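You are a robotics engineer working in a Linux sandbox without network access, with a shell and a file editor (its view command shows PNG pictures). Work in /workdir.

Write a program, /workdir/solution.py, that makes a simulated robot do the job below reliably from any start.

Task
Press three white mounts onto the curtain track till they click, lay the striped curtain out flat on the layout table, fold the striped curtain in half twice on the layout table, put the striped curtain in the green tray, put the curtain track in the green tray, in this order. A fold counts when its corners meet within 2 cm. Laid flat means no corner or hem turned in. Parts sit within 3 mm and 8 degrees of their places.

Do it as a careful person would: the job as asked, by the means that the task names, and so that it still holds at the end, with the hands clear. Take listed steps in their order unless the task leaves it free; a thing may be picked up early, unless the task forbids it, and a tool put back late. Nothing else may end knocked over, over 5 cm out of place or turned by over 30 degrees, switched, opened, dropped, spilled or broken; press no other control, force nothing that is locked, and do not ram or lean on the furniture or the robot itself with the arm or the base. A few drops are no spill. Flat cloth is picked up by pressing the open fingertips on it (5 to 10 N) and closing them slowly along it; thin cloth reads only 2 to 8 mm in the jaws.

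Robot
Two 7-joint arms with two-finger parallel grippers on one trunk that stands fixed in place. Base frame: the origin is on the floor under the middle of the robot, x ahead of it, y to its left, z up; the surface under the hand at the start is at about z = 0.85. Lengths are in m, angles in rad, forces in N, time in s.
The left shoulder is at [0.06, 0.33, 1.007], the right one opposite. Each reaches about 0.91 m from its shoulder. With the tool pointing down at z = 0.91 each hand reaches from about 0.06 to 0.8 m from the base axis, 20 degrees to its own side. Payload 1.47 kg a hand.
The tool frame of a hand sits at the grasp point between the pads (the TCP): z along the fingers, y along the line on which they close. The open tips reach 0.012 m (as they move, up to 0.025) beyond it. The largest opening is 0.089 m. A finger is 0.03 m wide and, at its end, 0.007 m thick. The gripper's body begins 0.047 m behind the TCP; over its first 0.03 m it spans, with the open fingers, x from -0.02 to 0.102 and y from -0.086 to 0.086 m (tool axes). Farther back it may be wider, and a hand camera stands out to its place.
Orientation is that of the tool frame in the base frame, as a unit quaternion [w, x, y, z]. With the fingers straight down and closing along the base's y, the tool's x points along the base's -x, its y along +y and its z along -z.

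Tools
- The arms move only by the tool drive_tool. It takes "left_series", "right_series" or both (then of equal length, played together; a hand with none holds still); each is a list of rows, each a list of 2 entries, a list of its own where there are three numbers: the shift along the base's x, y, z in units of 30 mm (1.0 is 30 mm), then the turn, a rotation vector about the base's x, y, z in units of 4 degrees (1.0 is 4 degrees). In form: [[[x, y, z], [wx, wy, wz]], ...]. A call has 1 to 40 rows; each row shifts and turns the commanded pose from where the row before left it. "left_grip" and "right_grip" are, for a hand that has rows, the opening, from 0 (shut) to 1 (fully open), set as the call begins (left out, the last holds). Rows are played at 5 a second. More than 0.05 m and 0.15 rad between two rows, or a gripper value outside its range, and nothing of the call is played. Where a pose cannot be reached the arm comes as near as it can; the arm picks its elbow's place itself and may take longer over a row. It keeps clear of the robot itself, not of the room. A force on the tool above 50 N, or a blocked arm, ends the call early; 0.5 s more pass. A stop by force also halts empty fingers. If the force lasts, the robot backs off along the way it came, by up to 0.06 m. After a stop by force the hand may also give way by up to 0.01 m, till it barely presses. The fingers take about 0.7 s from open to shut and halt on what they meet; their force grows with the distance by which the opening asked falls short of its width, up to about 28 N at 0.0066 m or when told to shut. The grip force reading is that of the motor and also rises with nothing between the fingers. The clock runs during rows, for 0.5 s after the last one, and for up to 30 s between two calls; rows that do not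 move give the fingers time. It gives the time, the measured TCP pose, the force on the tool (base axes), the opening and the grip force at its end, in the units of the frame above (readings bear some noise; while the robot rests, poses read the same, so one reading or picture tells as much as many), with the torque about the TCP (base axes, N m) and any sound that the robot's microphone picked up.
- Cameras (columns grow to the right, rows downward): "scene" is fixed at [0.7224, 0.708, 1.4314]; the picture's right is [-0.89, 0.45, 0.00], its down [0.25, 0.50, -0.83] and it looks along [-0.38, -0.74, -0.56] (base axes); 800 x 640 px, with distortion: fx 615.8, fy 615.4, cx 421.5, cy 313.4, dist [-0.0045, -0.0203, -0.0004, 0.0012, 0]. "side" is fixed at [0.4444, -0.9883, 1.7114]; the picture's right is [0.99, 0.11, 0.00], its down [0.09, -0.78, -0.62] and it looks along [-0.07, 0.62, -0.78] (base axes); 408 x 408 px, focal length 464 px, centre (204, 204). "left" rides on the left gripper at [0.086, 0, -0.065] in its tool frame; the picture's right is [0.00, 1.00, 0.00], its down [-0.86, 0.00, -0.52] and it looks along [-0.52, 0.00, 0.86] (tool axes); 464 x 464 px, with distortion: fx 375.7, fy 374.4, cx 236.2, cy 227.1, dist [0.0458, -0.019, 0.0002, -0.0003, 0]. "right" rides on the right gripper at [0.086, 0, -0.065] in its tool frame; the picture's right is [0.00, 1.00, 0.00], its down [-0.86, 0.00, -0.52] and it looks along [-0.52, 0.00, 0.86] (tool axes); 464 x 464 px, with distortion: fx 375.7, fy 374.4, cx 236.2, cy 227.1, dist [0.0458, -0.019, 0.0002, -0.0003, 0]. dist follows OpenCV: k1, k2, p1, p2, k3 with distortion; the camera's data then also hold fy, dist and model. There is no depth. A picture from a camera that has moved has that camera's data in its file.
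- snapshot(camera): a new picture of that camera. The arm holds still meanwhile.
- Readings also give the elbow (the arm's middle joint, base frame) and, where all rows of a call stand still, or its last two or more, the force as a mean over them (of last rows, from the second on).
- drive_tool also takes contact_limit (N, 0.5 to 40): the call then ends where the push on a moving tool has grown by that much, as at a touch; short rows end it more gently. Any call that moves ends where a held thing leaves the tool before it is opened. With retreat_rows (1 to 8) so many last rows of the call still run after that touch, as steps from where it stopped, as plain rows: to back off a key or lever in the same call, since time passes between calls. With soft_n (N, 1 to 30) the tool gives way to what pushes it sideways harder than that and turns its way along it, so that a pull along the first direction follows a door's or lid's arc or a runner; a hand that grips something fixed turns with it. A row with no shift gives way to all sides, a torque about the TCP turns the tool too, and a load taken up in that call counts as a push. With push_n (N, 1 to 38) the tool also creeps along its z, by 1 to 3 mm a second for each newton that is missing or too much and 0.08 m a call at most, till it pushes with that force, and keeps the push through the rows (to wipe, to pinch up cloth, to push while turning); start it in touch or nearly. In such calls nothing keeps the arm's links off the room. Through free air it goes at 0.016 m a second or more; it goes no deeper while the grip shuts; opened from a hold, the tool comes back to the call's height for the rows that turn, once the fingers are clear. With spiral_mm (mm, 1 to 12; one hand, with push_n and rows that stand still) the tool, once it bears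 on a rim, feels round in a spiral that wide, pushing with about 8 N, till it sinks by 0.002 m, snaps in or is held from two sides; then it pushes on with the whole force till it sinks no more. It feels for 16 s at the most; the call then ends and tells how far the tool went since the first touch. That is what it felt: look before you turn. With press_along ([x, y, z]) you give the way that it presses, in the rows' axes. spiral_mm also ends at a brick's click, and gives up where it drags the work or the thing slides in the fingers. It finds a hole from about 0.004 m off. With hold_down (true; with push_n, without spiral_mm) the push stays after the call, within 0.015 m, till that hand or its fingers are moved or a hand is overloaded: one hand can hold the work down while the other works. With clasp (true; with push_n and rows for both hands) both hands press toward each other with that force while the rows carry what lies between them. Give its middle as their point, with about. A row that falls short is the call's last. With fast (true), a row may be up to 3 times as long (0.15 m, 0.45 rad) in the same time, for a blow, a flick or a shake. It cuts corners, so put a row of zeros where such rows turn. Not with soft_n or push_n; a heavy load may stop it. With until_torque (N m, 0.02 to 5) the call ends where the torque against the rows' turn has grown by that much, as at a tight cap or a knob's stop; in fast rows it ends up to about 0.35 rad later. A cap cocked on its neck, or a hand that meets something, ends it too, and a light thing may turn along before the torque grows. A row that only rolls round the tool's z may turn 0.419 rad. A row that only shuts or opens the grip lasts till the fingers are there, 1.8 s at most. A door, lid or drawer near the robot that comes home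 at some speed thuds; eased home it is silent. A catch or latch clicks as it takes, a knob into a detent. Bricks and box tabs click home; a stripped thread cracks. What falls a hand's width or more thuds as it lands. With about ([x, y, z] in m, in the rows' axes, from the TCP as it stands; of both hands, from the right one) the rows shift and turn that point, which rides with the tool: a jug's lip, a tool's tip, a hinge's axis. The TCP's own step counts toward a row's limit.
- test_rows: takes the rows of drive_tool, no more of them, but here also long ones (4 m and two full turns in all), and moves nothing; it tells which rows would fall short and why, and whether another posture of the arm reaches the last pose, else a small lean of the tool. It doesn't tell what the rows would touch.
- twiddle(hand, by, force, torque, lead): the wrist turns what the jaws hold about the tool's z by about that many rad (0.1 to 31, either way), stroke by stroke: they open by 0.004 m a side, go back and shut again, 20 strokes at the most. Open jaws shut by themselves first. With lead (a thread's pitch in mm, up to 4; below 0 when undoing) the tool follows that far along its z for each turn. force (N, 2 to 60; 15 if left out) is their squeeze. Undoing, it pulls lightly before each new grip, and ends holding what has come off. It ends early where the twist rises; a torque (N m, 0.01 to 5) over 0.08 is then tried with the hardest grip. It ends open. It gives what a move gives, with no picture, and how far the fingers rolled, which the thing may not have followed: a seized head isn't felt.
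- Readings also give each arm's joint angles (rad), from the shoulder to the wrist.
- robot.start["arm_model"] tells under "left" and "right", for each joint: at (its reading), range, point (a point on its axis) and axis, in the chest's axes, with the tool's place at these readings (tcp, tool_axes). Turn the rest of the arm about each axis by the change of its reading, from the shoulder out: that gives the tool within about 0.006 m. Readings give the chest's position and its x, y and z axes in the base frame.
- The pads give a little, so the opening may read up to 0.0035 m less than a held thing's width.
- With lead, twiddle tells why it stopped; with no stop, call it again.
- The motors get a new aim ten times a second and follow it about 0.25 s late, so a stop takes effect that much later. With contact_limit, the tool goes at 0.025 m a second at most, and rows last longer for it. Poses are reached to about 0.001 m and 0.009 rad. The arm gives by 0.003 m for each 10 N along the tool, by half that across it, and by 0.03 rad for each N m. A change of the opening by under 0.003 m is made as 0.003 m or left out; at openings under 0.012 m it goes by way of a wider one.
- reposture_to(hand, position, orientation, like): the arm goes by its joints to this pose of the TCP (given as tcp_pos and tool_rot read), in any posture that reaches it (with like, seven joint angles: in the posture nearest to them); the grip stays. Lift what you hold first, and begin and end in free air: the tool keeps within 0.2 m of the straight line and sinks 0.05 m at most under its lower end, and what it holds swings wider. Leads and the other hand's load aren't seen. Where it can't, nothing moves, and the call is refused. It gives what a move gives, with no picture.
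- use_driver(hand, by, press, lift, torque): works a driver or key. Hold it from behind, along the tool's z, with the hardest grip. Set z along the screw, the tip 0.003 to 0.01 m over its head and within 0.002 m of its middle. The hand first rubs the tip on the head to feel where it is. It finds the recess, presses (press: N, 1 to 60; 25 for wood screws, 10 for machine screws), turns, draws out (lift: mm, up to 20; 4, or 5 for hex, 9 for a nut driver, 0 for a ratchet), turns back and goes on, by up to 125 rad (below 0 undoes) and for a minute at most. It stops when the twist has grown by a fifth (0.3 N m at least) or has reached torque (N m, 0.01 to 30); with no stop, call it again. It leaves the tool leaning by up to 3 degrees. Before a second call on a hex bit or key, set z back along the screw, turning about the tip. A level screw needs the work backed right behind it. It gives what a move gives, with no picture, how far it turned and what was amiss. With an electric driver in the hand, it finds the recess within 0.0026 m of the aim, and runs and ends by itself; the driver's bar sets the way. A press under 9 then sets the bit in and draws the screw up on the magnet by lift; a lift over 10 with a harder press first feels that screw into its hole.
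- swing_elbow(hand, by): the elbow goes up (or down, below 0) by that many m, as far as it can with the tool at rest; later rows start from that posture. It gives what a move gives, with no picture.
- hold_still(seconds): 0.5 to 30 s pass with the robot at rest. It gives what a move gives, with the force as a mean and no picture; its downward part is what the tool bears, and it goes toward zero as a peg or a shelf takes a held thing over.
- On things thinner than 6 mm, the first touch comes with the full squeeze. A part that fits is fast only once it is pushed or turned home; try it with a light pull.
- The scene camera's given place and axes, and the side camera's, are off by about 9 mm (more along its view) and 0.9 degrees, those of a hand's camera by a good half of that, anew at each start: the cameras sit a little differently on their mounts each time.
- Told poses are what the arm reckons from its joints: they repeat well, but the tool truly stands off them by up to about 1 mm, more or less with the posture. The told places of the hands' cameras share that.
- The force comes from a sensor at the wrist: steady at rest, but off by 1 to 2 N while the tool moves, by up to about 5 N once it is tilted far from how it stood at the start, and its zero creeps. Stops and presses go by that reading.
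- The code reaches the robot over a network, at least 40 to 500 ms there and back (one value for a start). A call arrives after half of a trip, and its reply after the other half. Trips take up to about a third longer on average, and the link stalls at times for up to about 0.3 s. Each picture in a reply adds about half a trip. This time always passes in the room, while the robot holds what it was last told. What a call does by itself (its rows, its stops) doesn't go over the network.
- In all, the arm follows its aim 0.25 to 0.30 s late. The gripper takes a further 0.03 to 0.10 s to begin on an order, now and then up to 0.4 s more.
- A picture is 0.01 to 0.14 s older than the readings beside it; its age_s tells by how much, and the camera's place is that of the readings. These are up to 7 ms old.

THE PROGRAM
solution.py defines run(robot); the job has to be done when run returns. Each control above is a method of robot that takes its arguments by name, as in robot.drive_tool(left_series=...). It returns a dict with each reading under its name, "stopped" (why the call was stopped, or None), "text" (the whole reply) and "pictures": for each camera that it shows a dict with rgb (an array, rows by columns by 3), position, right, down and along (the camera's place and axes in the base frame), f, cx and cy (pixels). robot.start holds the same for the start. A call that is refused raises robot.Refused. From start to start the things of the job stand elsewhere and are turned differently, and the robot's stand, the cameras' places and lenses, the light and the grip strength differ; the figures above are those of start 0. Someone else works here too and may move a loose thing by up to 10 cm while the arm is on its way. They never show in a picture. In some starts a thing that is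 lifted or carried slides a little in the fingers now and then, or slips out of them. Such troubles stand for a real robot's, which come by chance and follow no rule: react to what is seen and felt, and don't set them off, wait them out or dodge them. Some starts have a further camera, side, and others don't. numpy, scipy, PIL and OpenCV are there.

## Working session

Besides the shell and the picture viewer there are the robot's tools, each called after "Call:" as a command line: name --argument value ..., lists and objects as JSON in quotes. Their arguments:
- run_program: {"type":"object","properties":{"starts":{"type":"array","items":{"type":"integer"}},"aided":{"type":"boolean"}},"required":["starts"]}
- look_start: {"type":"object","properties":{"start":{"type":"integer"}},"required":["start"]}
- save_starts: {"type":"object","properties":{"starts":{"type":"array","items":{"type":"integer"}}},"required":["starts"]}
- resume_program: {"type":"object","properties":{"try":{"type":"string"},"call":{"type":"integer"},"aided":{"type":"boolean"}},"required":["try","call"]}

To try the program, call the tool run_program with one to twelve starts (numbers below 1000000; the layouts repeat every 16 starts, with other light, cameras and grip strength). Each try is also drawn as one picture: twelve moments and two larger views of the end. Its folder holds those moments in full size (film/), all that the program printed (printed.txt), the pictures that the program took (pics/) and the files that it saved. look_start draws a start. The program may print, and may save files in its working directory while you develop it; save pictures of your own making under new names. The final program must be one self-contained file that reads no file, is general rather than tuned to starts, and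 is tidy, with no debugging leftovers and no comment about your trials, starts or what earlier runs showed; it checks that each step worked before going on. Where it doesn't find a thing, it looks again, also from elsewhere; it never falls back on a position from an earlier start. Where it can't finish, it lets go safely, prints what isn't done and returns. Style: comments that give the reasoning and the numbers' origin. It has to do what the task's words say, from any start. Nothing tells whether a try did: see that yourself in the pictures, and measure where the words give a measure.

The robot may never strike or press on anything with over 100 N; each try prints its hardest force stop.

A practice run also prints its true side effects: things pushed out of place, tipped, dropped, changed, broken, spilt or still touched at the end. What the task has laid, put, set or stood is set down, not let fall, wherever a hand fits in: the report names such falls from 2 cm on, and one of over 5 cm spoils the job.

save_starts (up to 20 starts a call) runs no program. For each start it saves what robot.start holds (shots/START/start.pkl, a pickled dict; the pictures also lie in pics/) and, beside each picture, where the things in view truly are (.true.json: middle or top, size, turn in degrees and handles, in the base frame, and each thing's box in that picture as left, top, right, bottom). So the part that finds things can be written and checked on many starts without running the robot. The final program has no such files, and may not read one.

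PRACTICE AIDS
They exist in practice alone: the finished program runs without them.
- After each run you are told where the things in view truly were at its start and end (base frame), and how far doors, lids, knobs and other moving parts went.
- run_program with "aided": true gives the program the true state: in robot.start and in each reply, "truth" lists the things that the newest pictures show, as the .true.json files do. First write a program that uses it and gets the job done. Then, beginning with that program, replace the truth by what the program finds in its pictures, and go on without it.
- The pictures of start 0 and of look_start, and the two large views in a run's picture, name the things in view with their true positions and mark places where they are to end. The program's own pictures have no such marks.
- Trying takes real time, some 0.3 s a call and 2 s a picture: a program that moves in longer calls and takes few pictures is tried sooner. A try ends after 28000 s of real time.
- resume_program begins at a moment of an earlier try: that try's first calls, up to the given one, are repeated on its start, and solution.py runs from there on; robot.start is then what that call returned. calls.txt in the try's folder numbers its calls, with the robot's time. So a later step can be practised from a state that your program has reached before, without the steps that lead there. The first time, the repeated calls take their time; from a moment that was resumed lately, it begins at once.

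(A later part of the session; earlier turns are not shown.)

```bash
cd /workdir; ls; ls prog dev; wc -l prog/*; cat prog/70_curtain.py
```

```text
dev
mont.py
pics
prog
prog_058
runs
shots
solution.py
src
start0
summ.py
tools.py
view
dev:
build.sh
cal_test.py
cl.py
counter
cv.py
cz.py
f2.py
folds.py
hang.py
hang2.py
hov.py
jaw.py
last.py
lastpics.py
ls.py
mk_state.py
mock.py
off.py
pm.py
sc.py
stages.py
t1.py
t10.py
t11.py
t12.py
t13.py
t14.py
t15.py
t16.py
t17.py
t18.py
t19.py
t2.py
t20.py
t21.py
t22.py
t23.py
t24.py
t25.py
t26.py
t27.py
t28.py
t29.py
t3.py
t30.py
t31.py
t4.py
t5.py
t6.py
t7.py
t8.py
t9.py
tr.py
var1.py
var10.py
var11.py
var12.py
var13.py
var2.py
var3.py
var4.py
var5.py
var6.py
var7.py
var8.py
var9.py
wrap.py
z.py

prog:
10_base.py
20_pictures.py
30_parts.py
40_cloth.py
50_arms.py
60_track.py
70_curtain.py
80_run.py
  154 prog/10_base.py
  190 prog/20_pictures.py
  253 prog/30_parts.py
  194 prog/40_cloth.py
  146 prog/50_arms.py
  364 prog/60_track.py
  382 prog/70_curtain.py
   14 prog/80_run.py
 1697 total
# ---------------------------------------------------------------------------------- the curtain

PINCH_Z = TABLE + 0.029     # the fingertips are just above flat cloth
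SPAN2, WAY = 0.056, 1


@dataclass
class Pinch:
    """Where the jaws end up. The inner finger stays put while the outer one comes in from the
    side `outward` and gathers an arch of cloth; with no such side both fingers move."""
    pose: Pose
    outward: np.ndarray = (0.0, 0.0)
    opening: float = 0.04
    # For a pinch at one end of an edge:
    along: np.ndarray = None        # the direction in which that edge leaves its corner
    inward: np.ndarray = None       # and that of the other edge
    corner: np.ndarray = None

    @staticmethod
    def across(corner, k, deep):
        """Across a corner, for its edge k: from the bare table, or deep with both fingers on the cloth."""
        along, inward = corner.edges[k], corner.edges[1 - k]
        outward = -(along + inward) / norm(along + inward)
        return Pinch(Pose(at_height(corner.xy - (0.058 if deep else 0.034) * outward, PINCH_Z), heading(normal(outward))),
                     outward, 0.04, along, inward, corner.xy)

    @staticmethod
    def square(corner, k, aside):
        """Square to the edge k, from the bare table, with an arch so wide that it takes all layers."""
        along, inward = corner.edges[k], corner.edges[1 - k]
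        return Pinch(Pose(at_height(corner.xy + aside * along + SPAN2 * inward, PINCH_Z), heading(along)),
                     -inward, SPAN2 + 0.01, along, inward, corner.xy)

    def inset(self):
        """How far the jaws are from the corner: along the edge, and into the cloth."""
        return np.linalg.solve(np.array([self.along, self.inward]).T, self.pose.p[:2] - self.corner)

    def slant(self):
        """The angle between the jaws and the edge."""
        return math.asin(min(abs(self.outward @ self.along), 1))

    def opened(self, gap):
        return self.pose.shifted(np.multiply(self.outward, gap / 2))


@dataclass
class Edge:
    """An edge of the curtain as two hands carry it."""
    middle: np.ndarray      # between the two TCPs
    direction: float        # from the right hand to the left
    gap: float
    trail: float            # 1: the cloth lies to the left of that direction, -1: right, 0: hangs

    def moved(self, ahead, height, trail):
        """Shifted to the right of its direction, which as a rule is away from the robot, with the
        fingertips that high."""
        return replace(self, trail=trail, middle=at_height(
            self.middle[:2] - ahead * normal(unit(self.direction)), TABLE + TIP + height))


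@dataclass
class Hold:
    """A way for the two hands to take an edge by its corners."""
    pinches: dict
    turns: dict         # half turns by which each hand differs from having its camera outside
    length: float       # of the edge
    drop: float         # of the cloth, from that edge to the opposite one
    cost: float

    def insets(self):
        return np.array([self.pinches[hand].inset() for hand in HANDS])

    def free(self):
        """The length of cloth that hangs from the jaws."""
        return self.drop - self.insets()[:, 1].mean()

    def on(self, left, right, trail):
        """The edge as it is held when its corners lie at these places."""
        along, (aside, depth) = (left - right) / norm(left - right), self.insets().T
        middle = (left + right + (aside[1] - aside[0]) * along) / 2 + trail * depth.mean() * normal(along)
        return Edge(at_height(middle, 0), heading(along), self.length - aside.sum(), trail)

    def start(self):
        left, right = (self.pinches[hand] for hand in HANDS)
        trail = np.sign(normal(left.corner - right.corner) @ (left.inward + right.inward))
        return replace(self.on(left.corner, right.corner, trail), gap=norm(left.pose.p - right.pose.p))

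    def pose(self, hand, edge):
        """The jaws are parallel to cloth that hangs, and turn back to their slant as it trails."""
        side, pinch, across = SIDE[hand], self.pinches[hand], unit(edge.direction)
        deeper, swing = pinch.inset()[1] - self.insets()[:, 1].mean(), edge.trail * PI / 2
        offset = at_height(side * edge.gap / 2 * across + deeper * math.sin(swing) * normal(across), -deeper * math.cos(swing))
        return within_reach(hand, Pose(edge.middle + offset, edge.direction + PI * (side > 0)
                                       + side * edge.trail * pinch.slant() + PI * self.turns[hand]))

    def through(self, *edges):
        return {hand: [self.pose(hand, edge) for edge in edges] for hand in HANDS}


def holds(pinches, length, drop, cost=0.0):
    """The ways in which both arms can take these two pinches and then hold them side by side."""
    for pair in (dict(zip(HANDS, pinches)), dict(zip(HANDS, pinches[::-1]))):
        turn = wrap(PI / 2 - heading(pair['left'].corner - pair['right'].corner))
        taken, turns = {}, {}
        for hand, pinch in pair.items():
            # The edge has to end up running straight across to the other hand.
            hanging = Pose([0.3, 0.14 * SIDE[hand], 0.9], PI / 2 + PI * (hand == 'left'))
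            change = wrap(2 * (heading(pinch.along) - pinch.pose.yaw)) / 2 + turn \
                + wrap(-SIDE[hand] * PI / 2 - heading(pinch.along) - turn)
            for extra in (PI, 0):
                start = legal(hand, replace(pinch.pose, yaw=pinch.pose.yaw + extra))
                count = round((start.yaw + change - hanging.yaw) / PI)
                end = replace(hanging, yaw=hanging.yaw + PI * count)
                if feasible(hand, start, replace(pinch, pose=start).opened(pinch.opening), end) \
                        and abs(legal(hand, end).yaw - end.yaw) < 1 and (hand not in turns or count % 2 == 0):
                    taken[hand], turns[hand] = replace(pinch, pose=start), count
        if len(turns) == 2 and abs(turn) < 1.9:
            yield Hold(taken, turns, length, drop, cost + 0.2 * abs(turn))


class CurtainWork:
    """Laying out, folding and stowing the striped curtain."""

    def __init__(self, arms, table):
        self.arms, self.table = arms, table
        self.near = table.plan.xy[table.to_curtain == 0].mean(0)
        self.handled = False

    def look(self):
        """The curtain from above, with the hands clear of it."""
        for attempt in range(4):
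            hand = 'left' if self.near[1] > -0.12 else 'right'
            self.arms.travel({hand: overhead((np.clip(self.near[0] - 0.08, 0.32, 0.46), self.near[1]), 1.33)})
            cloth = Cloth([self.arms.look(hand)], self.near, self.table)
            if not cloth.found:
                cloth = Cloth(self.arms.survey(attempt), (0.5, 0), self.table)
            if cloth.found:
                self.near = cloth.centre
                if cloth.whole or attempt:
                    return cloth
        raise GiveUp('the curtain is nowhere to be seen')

    # -- handling cloth

    def holding(self, hands):
        return all(0.0007 < self.arms.width(hand) < 0.02 for hand in hands)

    def work_jaws(self, pinches, shares, force):
        """Open or shut the jaws in steps, pressing on the table, with the inner fingers at rest."""
        for share in shares:
            gap = share * max(pinch.opening for pinch in pinches.values())
            self.arms.move({hand: pinch.opened(gap).z(self.arms.pose(hand).p[2]) for hand, pinch in pinches.items()},
                           gap, push_n=force)

    def pinch(self, pinches):
        """Take the cloth. A hand that gets none tries again, deeper in and with more force,
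        while the other holds on, for every pinch leaves a crease."""
        arms, todo = self.arms, pinches
        for hand, pinch in pinches.items():
            pinch.pose = legal(hand, pinch.pose)
        for force in (7, 10, 10):
            opening = max(pinch.opening for pinch in todo.values())
            poses = {hand: pinch.opened(opening) for hand, pinch in todo.items()}
            if force > 7:
                arms.move({hand: pose.up(0.03) for hand, pose in poses.items()}, opening, rest=1)
            elif not arms.travel({hand: pose.z(0.945) for hand, pose in poses.items()}, opening):
                return False
            arms.move(poses, step=0.03)
            arms.stay(todo, rest=2, push_n=force)
            self.work_jaws(todo, (0.75, 0.5, 0.25, 0), force)
            arms.move({hand: arms.pose(hand).up(0.008) for hand in todo}, rest=2)
            todo = {hand: pinch for hand, pinch in todo.items() if not self.holding([hand])}
            if not todo:
                self.handled = True
                return True
            arms.move({hand: arms.pose(hand).up(0.03) for hand in todo})
            for pinch in todo.values():
                pinch.pose, pinch.opening = pinch.opened(-0.012), pinch.opening + 0.008
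        self.release(pinches)
        return False

    def release(self, hands):
        """Open wide, so that the arch in the jaws can spread, and lift the hands away."""
        self.arms.stay(hands, 0.06)
        self.arms.rise()

    def spread(self, hold, edge):
        """Undo the pinches: press on the cloth, and let the outer fingers stroke the arches flat."""
        arms, pinches = self.arms, {}
        for hand in HANDS:
            pose = hold.pose(hand, edge).z(PINCH_Z)
            closing = normal(unit(pose.yaw))
            pinches[hand] = Pinch(pose, -closing * np.sign(edge.trail * normal(unit(edge.direction)) @ closing),
                                  hold.pinches[hand].opening / 2 + 0.04)
        arms.move({hand: pinch.pose for hand, pinch in pinches.items()})
        arms.stay(HANDS, rest=2, push_n=4)
        self.work_jaws(pinches, (0.33, 0.67, 1), 4)
        arms.rise()

    def lead(self, paths, **options):
        """Move the held cloth; if it slips from a hand, lower it and let go."""
        self.arms.move(paths, step=0.03, **options)
        if self.holding(paths):
            return True
        self.arms.move({hand: self.arms.pose(hand).at([0.5, self.arms.pose(hand).p[1], PINCH_Z + 0.02]) for hand in paths})
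        self.release(paths)
        return False

    def hang(self, hold, y, taut):
        """Lift the curtain by an edge till it hangs free, and let its end down past the table's
        near edge. Set down on the top, a hem that curls the wrong way would turn under; drawn up
        over the edge it is combed out. Returns the table's edge, as a place for the held one."""
        arms, free = self.arms, hold.free()
        if not self.pinch(hold.pinches):
            return None
        start = hold.start()
        full = hold.length - hold.insets()[:, 0].sum()
        brink = Edge(np.array([self.table.edge, y, 0]), PI / 2, full - 0.003 if taut else max(min(start.gap, full) - 0.012, 0.2), 0)
        top = brink.moved(-0.04, free + 0.03, 0)
        paths = hold.through(brink.moved(0.07, free - 0.03, 0), top)
        if not self.lead({hand: [arms.pose(hand).z(0.95)] + paths[hand] for hand in HANDS}, rest=2):
            return None
        if not taut:
            arms.move(hold.through(replace(top, gap=full + 0.02)), contact_limit=3)
            brink.gap = (arms.pose('left').p - arms.pose('right').p)[1] - 0.004
        self.near = np.array([self.table.edge + 0.2, y])
        return brink if self.lead(hold.through(brink.moved(-0.04, free + 0.03, 0), brink.moved(-0.04, free - 0.04, 0))) else None

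    # -- laying out

    def drag(self, cloth):
        """Draw the heap out by the right end of its tape, which frees the two left corners."""
        ends = cloth.tape_ends()
        start = ends[0] if ends else cloth.centre
        # The two corners come to lie 0.17 m nearer and 0.13 m farther than the hand.
        goal = max(grid([self.table.edge + 0.21], np.arange(-0.24, -0.165, 0.01)),
                   key=lambda xy: min(self.table.room(xy[None]), 0.06) - 0.1 * xy[1])
        if start[1] < -0.1:
            start, goal = ends[1] if ends else start, np.array([0.5, 0.3])
        if self.pinch({'left': Pinch(Pose(at_height(start, PINCH_Z), PI / 2), opening=0.035)}):
            here = self.arms.pose('left')
            if self.lead({'left': [here.z(0.905), here.at(at_height(goal, 0.905))]}):
                self.release(['left'])

    def pull_aside(self, track):
        """Move the heap by 8 cm, to where there is most room."""
        cloth = self.look()
        shift = max(ring(0, 0.08), key=lambda shift: min(self.table.room(cloth.outline + shift),
                                                         track.distance(cloth.outline + shift).min()))
        if self.pinch({'left': Pinch(Pose(at_height(cloth.centre, PINCH_Z), PI))}):
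            lifted = self.arms.pose('left').z(CLEAR)
            if self.lead({'left': [lifted, lifted.shifted(shift).z(0.92)]}):
                self.release(['left'])

    @staticmethod
    def lay_holds(cloth):
        """Ways to lift the curtain by an edge; a straight, short edge is the best."""
        corners = cloth.corners()
        for a, b in zip(corners, corners[1:] + corners[:1]) if len(corners) > 1 else ():
            gap = norm(b.xy - a.xy)
            bent = 2 - (a.edges[0] - b.edges[1]) @ (b.xy - a.xy) / gap
            tapes = (a.tape is not None) + (b.tape is not None)
            length, drop = (CLOTH_SHORT, CLOTH_LONG) if tapes == 1 else (CLOTH_LONG, CLOTH_SHORT)
            fits = all(c.tape is None or (c.tape == k) == (tapes == 2) for c, k in ((a, 0), (b, 1)))
            if fits and 0.14 < gap < length + 0.025 and bent < 1:
                pinches = [Pinch.across(a, 0, tapes == 1), Pinch.across(b, 1, tapes != 1)]
                yield from (hold for hold in holds(pinches, length, drop, bent + (tapes != 1)) if hold.start().trail > 0)

    def lay(self, hold):
        """Draw the curtain over the table's edge and out, so that it trails flat behind."""
        brink = self.hang(hold, 0, False)
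        if brink:
            end = brink.moved(0.06 + hold.free(), 0.014, 1)
            if self.lead(hold.through(brink.moved(hold.free() - 0.18, 0.07, 0.5), end)):
                self.spread(hold, end)

    # -- folding

    @staticmethod
    def fold_holds(cloth, folds):
        """Ways to take a short side of the curtain as it lies, with the cloth beyond the hands."""
        box = cloth.quadrangle()[0]
        corners = [Corner(xy, [(other - xy) / norm(other - xy) for other in (box[(k + 1) % 4], box[k - 1])])
                   for k, xy in enumerate(box)]
        for k in range(4):
            a, b = corners[k - 1], corners[k]
            length, drop = norm(b.xy - a.xy), norm(a.xy - box[k - 2])
            if length < drop:
                loose = a.xy[0] < b.xy[0]
                pinches = [Pinch.square(a, 0, 0.018 if loose else 0.01), Pinch.square(b, 1, 0.01 if loose else 0.018)] if folds \
                    else [Pinch.across(a, 0, True), Pinch.across(b, 1, False)]
                for hold in holds(pinches, length, drop, -WAY * 2 * a.xy[1] * folds):
                    if hold.start().trail < 0:
                        yield hold

    def fold(self, hold, y):
        """Draw the curtain out over the table's edge, and bring the held side back over onto the
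        far end. That side is never turned over, so its corners fall where the fingers are."""
        brink, free, depth = self.hang(hold, y, True), hold.free(), hold.drop - hold.free()
        if brink is None:
            return
        # Drawn along at this height, the cloth rises in a curve that is 0.1 of it longer than its span.
        height = 0.26 * free
        foot = brink.moved(0.065, 0, -1)
        hover = foot.moved(0.25 * hold.drop, height, 0)
        if not self.lead(hold.through(foot.moved(0.55 * free, 0.5 * free, 0), foot.moved(0.9 * free, height, 0), hover), rest=1):
            return
        corners = {}
        for hand, (aside, _) in zip(HANDS, hold.insets()):
            inward = -SIDE[hand] * unit(foot.direction)
            guess = Corner(foot.middle[:2] - (foot.gap / 2 + aside) * inward, [np.array([1.0, 0.0]), inward])
            seen = find_corner(self.arms.look(hand), guess, self.table)
            corners[hand] = guess.xy if seen is None else seen
        for hand in HANDS:      # a camera on the inside sees the lifted cloth in front of the side edge
            if hold.turns[hand] % 2:
                corners[hand][1] = corners[OTHER[hand]][1] + SIDE[hand] * hold.length
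        end = replace(hold.on(corners['left'], corners['right'], -1), gap=brink.gap)
        if self.lead(hold.through(end.moved(0.012, 0.035, -1), end.moved(0, 0.014, -1))):
            self.spread(hold, end)
        self.near = end.middle[:2] + (hold.drop / 4 - depth, 0)

    def fold_twice(self):
        """Lay the curtain flat and fold it; returns it as it then lies, and whether that is right."""
        cloth = self.lay_flat()
        for folds, y in enumerate((0.0, 0.04)):
            for _ in range(2):      # a pinch that takes nothing leaves it as it was
                ways = list(self.fold_holds(cloth, folds))
                if ways:
                    self.fold(min(ways, key=lambda hold: hold.cost), y)
                cloth = self.look()
                if cloth.flaw(folds) > 0.02:
                    break
            if not self.well_folded(cloth, folds + 1):
                return cloth, False
        return cloth, True

    # -- stowing

    def tray(self):
        for attempt in range(3):
            pictures = look_at_tray(self.arms) + (self.arms.survey(attempt) if attempt else [])
            tray = find_tray(pictures, (0.46, -0.48))
            if tray:
                return tray
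        raise GiveUp('the tray is nowhere to be seen')

    def tow(self, cloth, tray):
        """Draw the packet by the middle of its second crease over the rim and into the tray.
        It stays low and under tension all the way; if it hung, its layers would part."""
        box = cloth.quadrangle()[0]
        sides = [(box[k - 1], box[k]) for k in range(4) if norm(box[k] - box[k - 1]) > norm(box[k - 1] - box[k - 2])]
        a, b = max(sides, key=lambda side: sum(side) @ (1, -1))
        inward = normal(b - a) / norm(b - a)
        if not self.pinch({'right': Pinch(Pose(at_height((a + b) / 2 + 0.028 * inward, PINCH_Z), heading(b - a)), -inward)}):
            return
        start = self.arms.pose('right')
        # A Bezier curve that sets out square to the crease and comes in square to the tray's side.
        knots = np.array([start.p[:2], start.p[:2] - 0.14 * inward, tray.across(0.3), tray.across(0.14)])
        points = [np.array([(1 - t) ** 3, 3 * t * (1 - t) ** 2, 3 * t * t * (1 - t), t ** 3]) @ knots
                  for t in np.linspace(0, 1, 12)[1:]] + [tray.across(v) for v in np.linspace(0.11, -0.1, 8)]
        path, tail = [], start.p[:2] + 0.1 * inward
        for xy in points:
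            # The packet follows like a trailer, and the jaws turn with it.
            tail = xy + 0.1 * (tail - xy) / norm(tail - xy)
            height = np.interp((xy - tray.centre) @ normal(unit(tray.angle)),
                               [-0.1, 0.03, 0.1, 0.17, 0.24], [0.02, 0.055, 0.085, 0.085, 0.02])
            path.append(Pose(at_height(xy, TABLE + TIP + height), start.yaw + wrap(heading(tail - xy) - heading(inward))))
        if self.lead({'right': path}):
            self.release(['right'])
        self.near = self.arms.pose('right').p[:2] + (0, 0.08)

    def stow(self, cloth):
        """Bring the packet into the tray; returns it as it then lies, and whether it is in."""
        for _ in range(3):
            tray = self.tray()
            self.tow(cloth, tray)
            cloth = self.look()
            if self.tray().holds(cloth.outline):
                return cloth, True
            if cloth.flaw(2) > 0.035:
                break
        return cloth, False
```

```bash
cd /workdir; cat prog/10_base.py prog/20_pictures.py
```

```text
"""Fit three mounts to a curtain track, lay out and fold a curtain, and put both in the tray.

All looking is done with the two hand cameras, which are first calibrated on the grain of the
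table. Every step is a loop of look, act, look again, so whatever slips or is moved is simply
found anew. Sizes of things were measured in the pictures; those of the robot are from its data.
"""
import math
from dataclasses import dataclass, replace
from itertools import product

import cv2
import numpy as np
from scipy.optimize import least_squares
from scipy.spatial.transform import Rotation
from scipy.stats import theilslopes

PI = math.pi
HANDS = ('left', 'right')
SIDE = {'left': 1, 'right': -1}
OTHER = {'left': 'right', 'right': 'left'}
SHOULDER = {'left': np.array([0.06, 0.33, 1.007]), 'right': np.array([0.06, -0.33, 1.007])}
OPEN = 0.089                        # widest opening of the jaws
TIP = 0.025                         # fingertips beyond the TCP with the jaws nearly shut
FINGER = 0.03                       # width of a finger
TABLE = 0.85

MOUNT_HEIGHT, MOUNT_HEAD, MOUNT_NECK = 0.022, 0.026, 0.017
ON_SIDE = 1.27                      # tilt of a mount that rests on the rims of head and foot
TRACK_LENGTH, TRACK_WIDTH, TRACK_TOP = 0.312, 0.018, TABLE + 0.012
STUD_PITCH, STUD_HEIGHT, STUD_WIDTH = 0.115, 0.008, 0.0055
CLOTH_LONG, CLOTH_SHORT = 0.40, 0.32    # the white tape runs along a long edge
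TRAY_SIZE, TRAY_RIM, TRAY_FLOOR = (0.37, 0.28), TABLE + 0.035, TABLE + 0.004


class GiveUp(Exception):
    """A step could not be done, even after trying again."""


# ---------------------------------------------------------------------------------- geometry

def wrap(angle):
    return (angle + PI) % (2 * PI) - PI


def unit(angle):
    return np.array([math.cos(angle), math.sin(angle)])


def heading(v):
    return math.atan2(v[1], v[0])


def norm(v):
    return np.linalg.norm(v, axis=-1)


def normal(v):
    """The level vector turned a quarter turn to the left."""
    return np.array([-v[1], v[0]])


def grid(xs, ys):
    return [np.array([x, y]) for x in xs for y in ys]


def at_height(xy, z):
    xy = np.asarray(xy, float)[..., :2]
    return np.concatenate([xy, np.full(xy.shape[:-1] + (1,), z)], -1)


@dataclass
class Pose:
    """A tool pose. At yaw 0 the fingers point down and the camera is on the robot's side; the
    tool is then tilted so that the fingers point along `lean`, whose length is the angle."""
    p: np.ndarray
    yaw: float
    lean: np.ndarray = (0.0, 0.0)

    def __post_init__(self):
        self.p, self.lean = np.array(self.p, float), np.array(self.lean, float)

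    def axes(self):
        tilt = Rotation.from_rotvec([self.lean[1], -self.lean[0], 0])
        return (tilt * Rotation.from_rotvec([0, 0, self.yaw])).as_matrix() @ np.diag([-1., 1., -1.])

    def toward(self, other, t):
        return Pose(self.p + t * (other.p - self.p), self.yaw + t * (other.yaw - self.yaw),
                    self.lean + t * (other.lean - self.lean))

    def at(self, p):
        return replace(self, p=p)

    def z(self, z):
        return self.at(at_height(self.p, z))

    def shifted(self, xy):
        return self.at(self.p + at_height(xy, 0))

    def up(self, dz):
        return self.z(self.p[2] + dz)

    def drawn_back(self, distance):
        """Moved back along the fingers."""
        return self.at(self.p - distance * self.axes()[:, 2])


def azimuth(hand, p):
    return heading(np.asarray(p)[:2] - SHOULDER[hand][:2])


def legal(hand, pose):
    """The same pose with its yaw in the one turn that the last joint allows. That turn begins
    at the arm's azimuth; crossing its end would swing the elbow down onto the table."""
    start = azimuth(hand, pose.p)
    return replace(pose, yaw=start + SIDE[hand] * ((SIDE[hand] * (pose.yaw - start)) % (2 * PI)))


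def yaw_room(hand, pose):
    """How far the last joint is from its limit, in rad."""
    return abs(wrap(pose.yaw - azimuth(hand, pose.p)))


def reach_room(hand, pose):
    """Reach to spare, in m. By the arm model the wrist centre lies 0.247 behind the TCP and
    0.076 toward the shoulder, and gets at most 0.649 from the shoulder."""
    along = pose.axes()[:, 2]
    wrist = pose.p - 0.247 * along - SHOULDER[hand]
    outward = wrist - along * (wrist @ along)
    return 0.649 - norm(wrist - 0.076 * outward / norm(outward))


def pitched(point, yaw, pitch, depth):
    """The pose, tilted about the closing line, that has `point` that deep beyond the TCP."""
    return Pose(point, yaw, pitch * unit(yaw)).drawn_back(depth)


def tilted(pose, lean):
    """The pose given that lean about its fingertips."""
    return replace(pose.drawn_back(-TIP), lean=lean).drawn_back(TIP)


def within_reach(hand, pose):
    """The pose with its fingers pointing just so far outward that the arm gets there."""
    for slant in np.arange(0, 0.6, 0.05):
        reaching = tilted(pose, slant * unit(azimuth(hand, pose.p)))
        if reach_room(hand, reaching) > 0.012:
            break
    return reaching


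def feasible(hand, *poses):
    return all(reach_room(hand, p) > 0.008 and yaw_room(hand, p) > 0.45 for p in poses)


# ---------------------------------------------------------------------------------- pictures

class Picture:
    """A hand camera's picture, with its geometry and its colours relative to the table's wood.

    Colour is kept as log(R/G) and log(G/B): these hardly change in shadow, and taking off the
    wood's own values removes the camera's colour cast.
    """

    def __init__(self, data, tool, opening, error=np.zeros(6)):
        self.told = np.array(data['position'], float), np.array(
            [data['right'], data['down'], data['along']], float).T
        self.lens = np.array([[data['f'], 0, data['cx']],
                              [0, data.get('fy', data['f']), data['cy']], [0, 0, 1]], float)
        self.dist = np.array(data.get('dist', [0] * 5), float)
        self.tool, self.opening = tool, opening
        self.correct(error)
        rgb = cv2.GaussianBlur(np.asarray(data['rgb'], np.float32), (0, 0), 0.7) + 4
        self.light = np.log(rgb.mean(2))
        red, yellow = np.log(rgb[..., 0] / rgb[..., 1]), np.log(rgb[..., 1] / rgb[..., 2])
        # Wood reads about (0.22, 0.35) and fills most of any view; home in on its own value.
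        wood = np.array([0.22, 0.35])
        for spread in (0.2, 0.12, 0.08):
            near = (abs(red - wood[0]) < spread) & (abs(yellow - wood[1]) < 1.4 * spread)
            if near.any():
                wood = np.median(red[near]), np.median(yellow[near])
        self.red, self.yellow = red - np.float32(wood[0]), yellow - np.float32(wood[1])
        self.light -= np.median(self.light[near] if near.any() else self.light)

    def correct(self, error):
        """Apply the camera's mounting error: a shift and a turn in its own axes."""
        position, axes = self.told
        self.position = position + axes @ error[:3]
        self.axes = axes @ Rotation.from_rotvec(error[3:]).as_matrix()

    def pixel(self, points):
        q = (np.asarray(points, float) - self.position) @ self.axes
        depth = np.maximum(q[..., 2], 1e-3)
        x, y = q[..., 0] / depth, q[..., 1] / depth
        k1, k2, p1, p2, k3 = self.dist
        r2 = np.minimum(x * x + y * y, 1.5)     # the lens model only holds inside the picture
        gain = 1 + r2 * (k1 + r2 * (k2 + r2 * k3))
        u = x * gain + 2 * p1 * x * y + p2 * (r2 + 2 * x * x)
        v = y * gain + p1 * (r2 + 2 * y * y) + 2 * p2 * x * y
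        return np.stack([u, v], -1) * np.diag(self.lens)[:2] + self.lens[:2, 2]

    def point(self, pixels, z):
        """Where the rays of these pixels (n by 2) meet the level z."""
        flat = cv2.undistortPoints(np.asarray(pixels, float)[:, None], self.lens, self.dist)[:, 0]
        rays = at_height(flat, 1.0) @ self.axes.T
        return (self.position + rays * (z - self.position[2]) / rays[:, 2:])[:, :2]

    def clear(self):
        """1 where the view is not hidden by the hand's own fingers and their links."""
        mask = np.ones(self.light.shape, np.uint8)
        half, tip = self.opening / 2, TIP + 0.001 - 1.64 * self.opening ** 2
        for side in (-1, 1):
            hull = [[x, side * y, z] for x in (-0.016, 0.016) for y, z in (
                (half - 0.001, tip), (half + 0.009, tip), (half - 0.001, -0.05),
                (half + 0.018, tip - 0.03), (half + 0.045, -0.05))]
            outline = self.pixel(self.tool.p + np.array(hull) @ self.tool.axes().T)
            cv2.fillConvexPoly(mask, cv2.convexHull(outline.round().astype(np.int32)), 0)
        return mask


class Plan:
    """Pictures redrawn from straight above on the level z, in a grid that is turned by `turn`
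    about `origin`. Each cell comes from the picture that sees it most steeply."""

    def __init__(self, pictures, z, cell, origin, half_size, turn=0.0):
        self.cell, self.origin = cell, np.asarray(origin, float)[:2]
        self.frame = np.array([unit(turn), normal(unit(turn))])
        self.middle = np.round(np.broadcast_to(half_size, 2) / cell).astype(int)
        shape = tuple(2 * self.middle + 1)
        self.xy = self.place(np.stack(np.indices(shape), -1))
        self.light, self.red, self.yellow = np.zeros((3,) + shape, np.float32)
        best = np.full(shape, np.inf)
        for picture in pictures:
            uv = picture.pixel(at_height(self.xy, z)).astype(np.float32)
            warp = lambda image: cv2.remap(image, uv[..., 0], uv[..., 1], cv2.INTER_LINEAR)
            off = norm(self.xy - picture.position[:2])
            use = (warp(picture.clear().astype(np.float32)) > 0.99) & (off < best)
            best[use] = off[use]
            for name in ('light', 'red', 'yellow'):
                getattr(self, name)[use] = warp(getattr(picture, name))[use]
        self.seen = np.isfinite(best)
        # White, grey and black read about (-0.17, -0.27): `pale` is 1 there and 0 on wood.
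        self.pale = -(self.red + self.yellow) / 0.44
        self.wood = self.seen & (abs(self.red) < 0.11) & (abs(self.pale) < 0.55) \
            & (self.light > -1.1)
        self.grey = np.clip((self.pale - 0.3) / 0.4, 0, 1) * self.seen \
            * (self.pale < 2) * (self.red > -0.42) * (self.red < 0.05)

    def place(self, index):
        return self.origin + (np.asarray(index) - self.middle) * self.cell @ self.frame

    def index(self, xy):
        return (np.asarray(xy)[..., :2] - self.origin) @ self.frame.T / self.cell + self.middle

    def sample(self, image, xy):
        index = self.index(xy).astype(np.float32)
        rows = index.reshape(-1, index.shape[-2] if index.ndim > 1 else 1, 2)
        values = cv2.remap(image.astype(np.float32), rows[..., 1], rows[..., 0], cv2.INTER_LINEAR)
        return values.reshape(index.shape[:-1])

    def morph(self, mask, operation, diameter):
        size = int(round(diameter / self.cell)) | 1
        disc = cv2.getStructuringElement(cv2.MORPH_ELLIPSE, (size, size))
        return cv2.morphologyEx(mask.astype(np.uint8), operation, disc) > 0

    def opened(self, mask, diameter):
        return self.morph(mask, cv2.MORPH_OPEN, diameter)

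    def closed(self, mask, diameter):
        return self.morph(mask, cv2.MORPH_CLOSE, diameter)

    def distance(self, mask):
        """Distance from each cell to the mask, in m."""
        return cv2.distanceTransform((~mask).astype(np.uint8), cv2.DIST_L2, 5) * self.cell

    def blurred(self, image, sigma):
        return cv2.GaussianBlur(image.astype(np.float32), (0, 0), sigma / self.cell)


def peak(scores):
    """The index of the highest score, to a fraction of a cell, and that score."""
    top = np.unravel_index(scores.argmax(), scores.shape)
    index = np.array(top, float)
    for axis, i in enumerate(top):
        if 0 < i < scores.shape[axis] - 1:
            low, mid, high = (scores[top[:axis] + (i + k,) + top[axis + 1:]] for k in (-1, 0, 1))
            index[axis] += 0.5 * (low - high) / min(low - 2 * mid + high, -1e-9)
    return index, scores[top]


def largest(mask):
    count, labels, stats, _ = cv2.connectedComponentsWithStats(mask.astype(np.uint8))
    return labels == 1 + np.argmax(stats[1:, cv2.CC_STAT_AREA]) if count > 1 else mask


def match_grain(pictures, search):
    """Spots of the table's grain seen in two pictures: (i, j, pixels in i, pixels in j)."""
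    half, plans = 16, []       # patches of 33 mm hold a knot or two
    for picture in pictures:
        plan = Plan([picture], TABLE, 0.001, (0.52, 0.05), (0.33, 0.5))
        grain = plan.blurred(plan.light, 0.001) - plan.blurred(plan.light, 0.004)
        flat = plan.distance(plan.opened(~plan.wood, 0.005)) > 0.022
        plans.append((grain, flat))
    reach, matches = half + search, []
    inner = np.zeros_like(flat)
    inner[reach:-reach, reach:-reach] = True
    for i, (grain, flat) in enumerate(plans):
        for j, (other, other_flat) in enumerate(plans[:i]):
            spots = cv2.goodFeaturesToTrack(grain, 40, 0.01, 15, blockSize=7,
                                            mask=(flat & other_flat & inner).astype(np.uint8))
            pairs = []
            for col, row in [] if spots is None else spots[:, 0].astype(int):
                cut = lambda image, n: image[row - n:row + n + 1, col - n:col + n + 1]
                shift, score = peak(cv2.matchTemplate(cut(other, reach), cut(grain, half),
                                                      cv2.TM_CCOEFF_NORMED))
                if score > 0.7 and abs(shift - search).max() < search:
                    pairs.append([[row, col], [row, col] + shift - search])
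            if len(pairs) > 2:
                spots = at_height(plan.place(pairs), TABLE)
                matches.append((i, j, pictures[i].pixel(spots[:, 0]),
                                pictures[j].pixel(spots[:, 1])))
    return matches


def camera_errors(shots):
    """Mounting errors of the hand cameras that make all (hand, picture) agree about the table."""
    pictures = [picture for _, picture in shots]
    spread = np.tile([0.005] * 3 + [0.009] * 3, 2)      # as the robot's data give it

    def misfit(errors):
        for hand, picture in shots:
            picture.correct(errors.reshape(2, 6)[HANDS.index(hand)])
        gaps = [(pictures[i].point(a, TABLE) - pictures[j].point(b, TABLE)).ravel() / 0.0005
                for i, j, a, b in matches]
        return np.concatenate(gaps + [errors / spread])

    errors = np.zeros(12)
    for search in (28, 5):                              # mm: first wide, then fine
        matches = match_grain(pictures, search)
        for loss in ('soft_l1', 'cauchy'):
            errors = least_squares(misfit, errors, loss=loss, x_scale=spread).x
        misfit(errors)
    return dict(zip(HANDS, errors.reshape(2, 6)))
```

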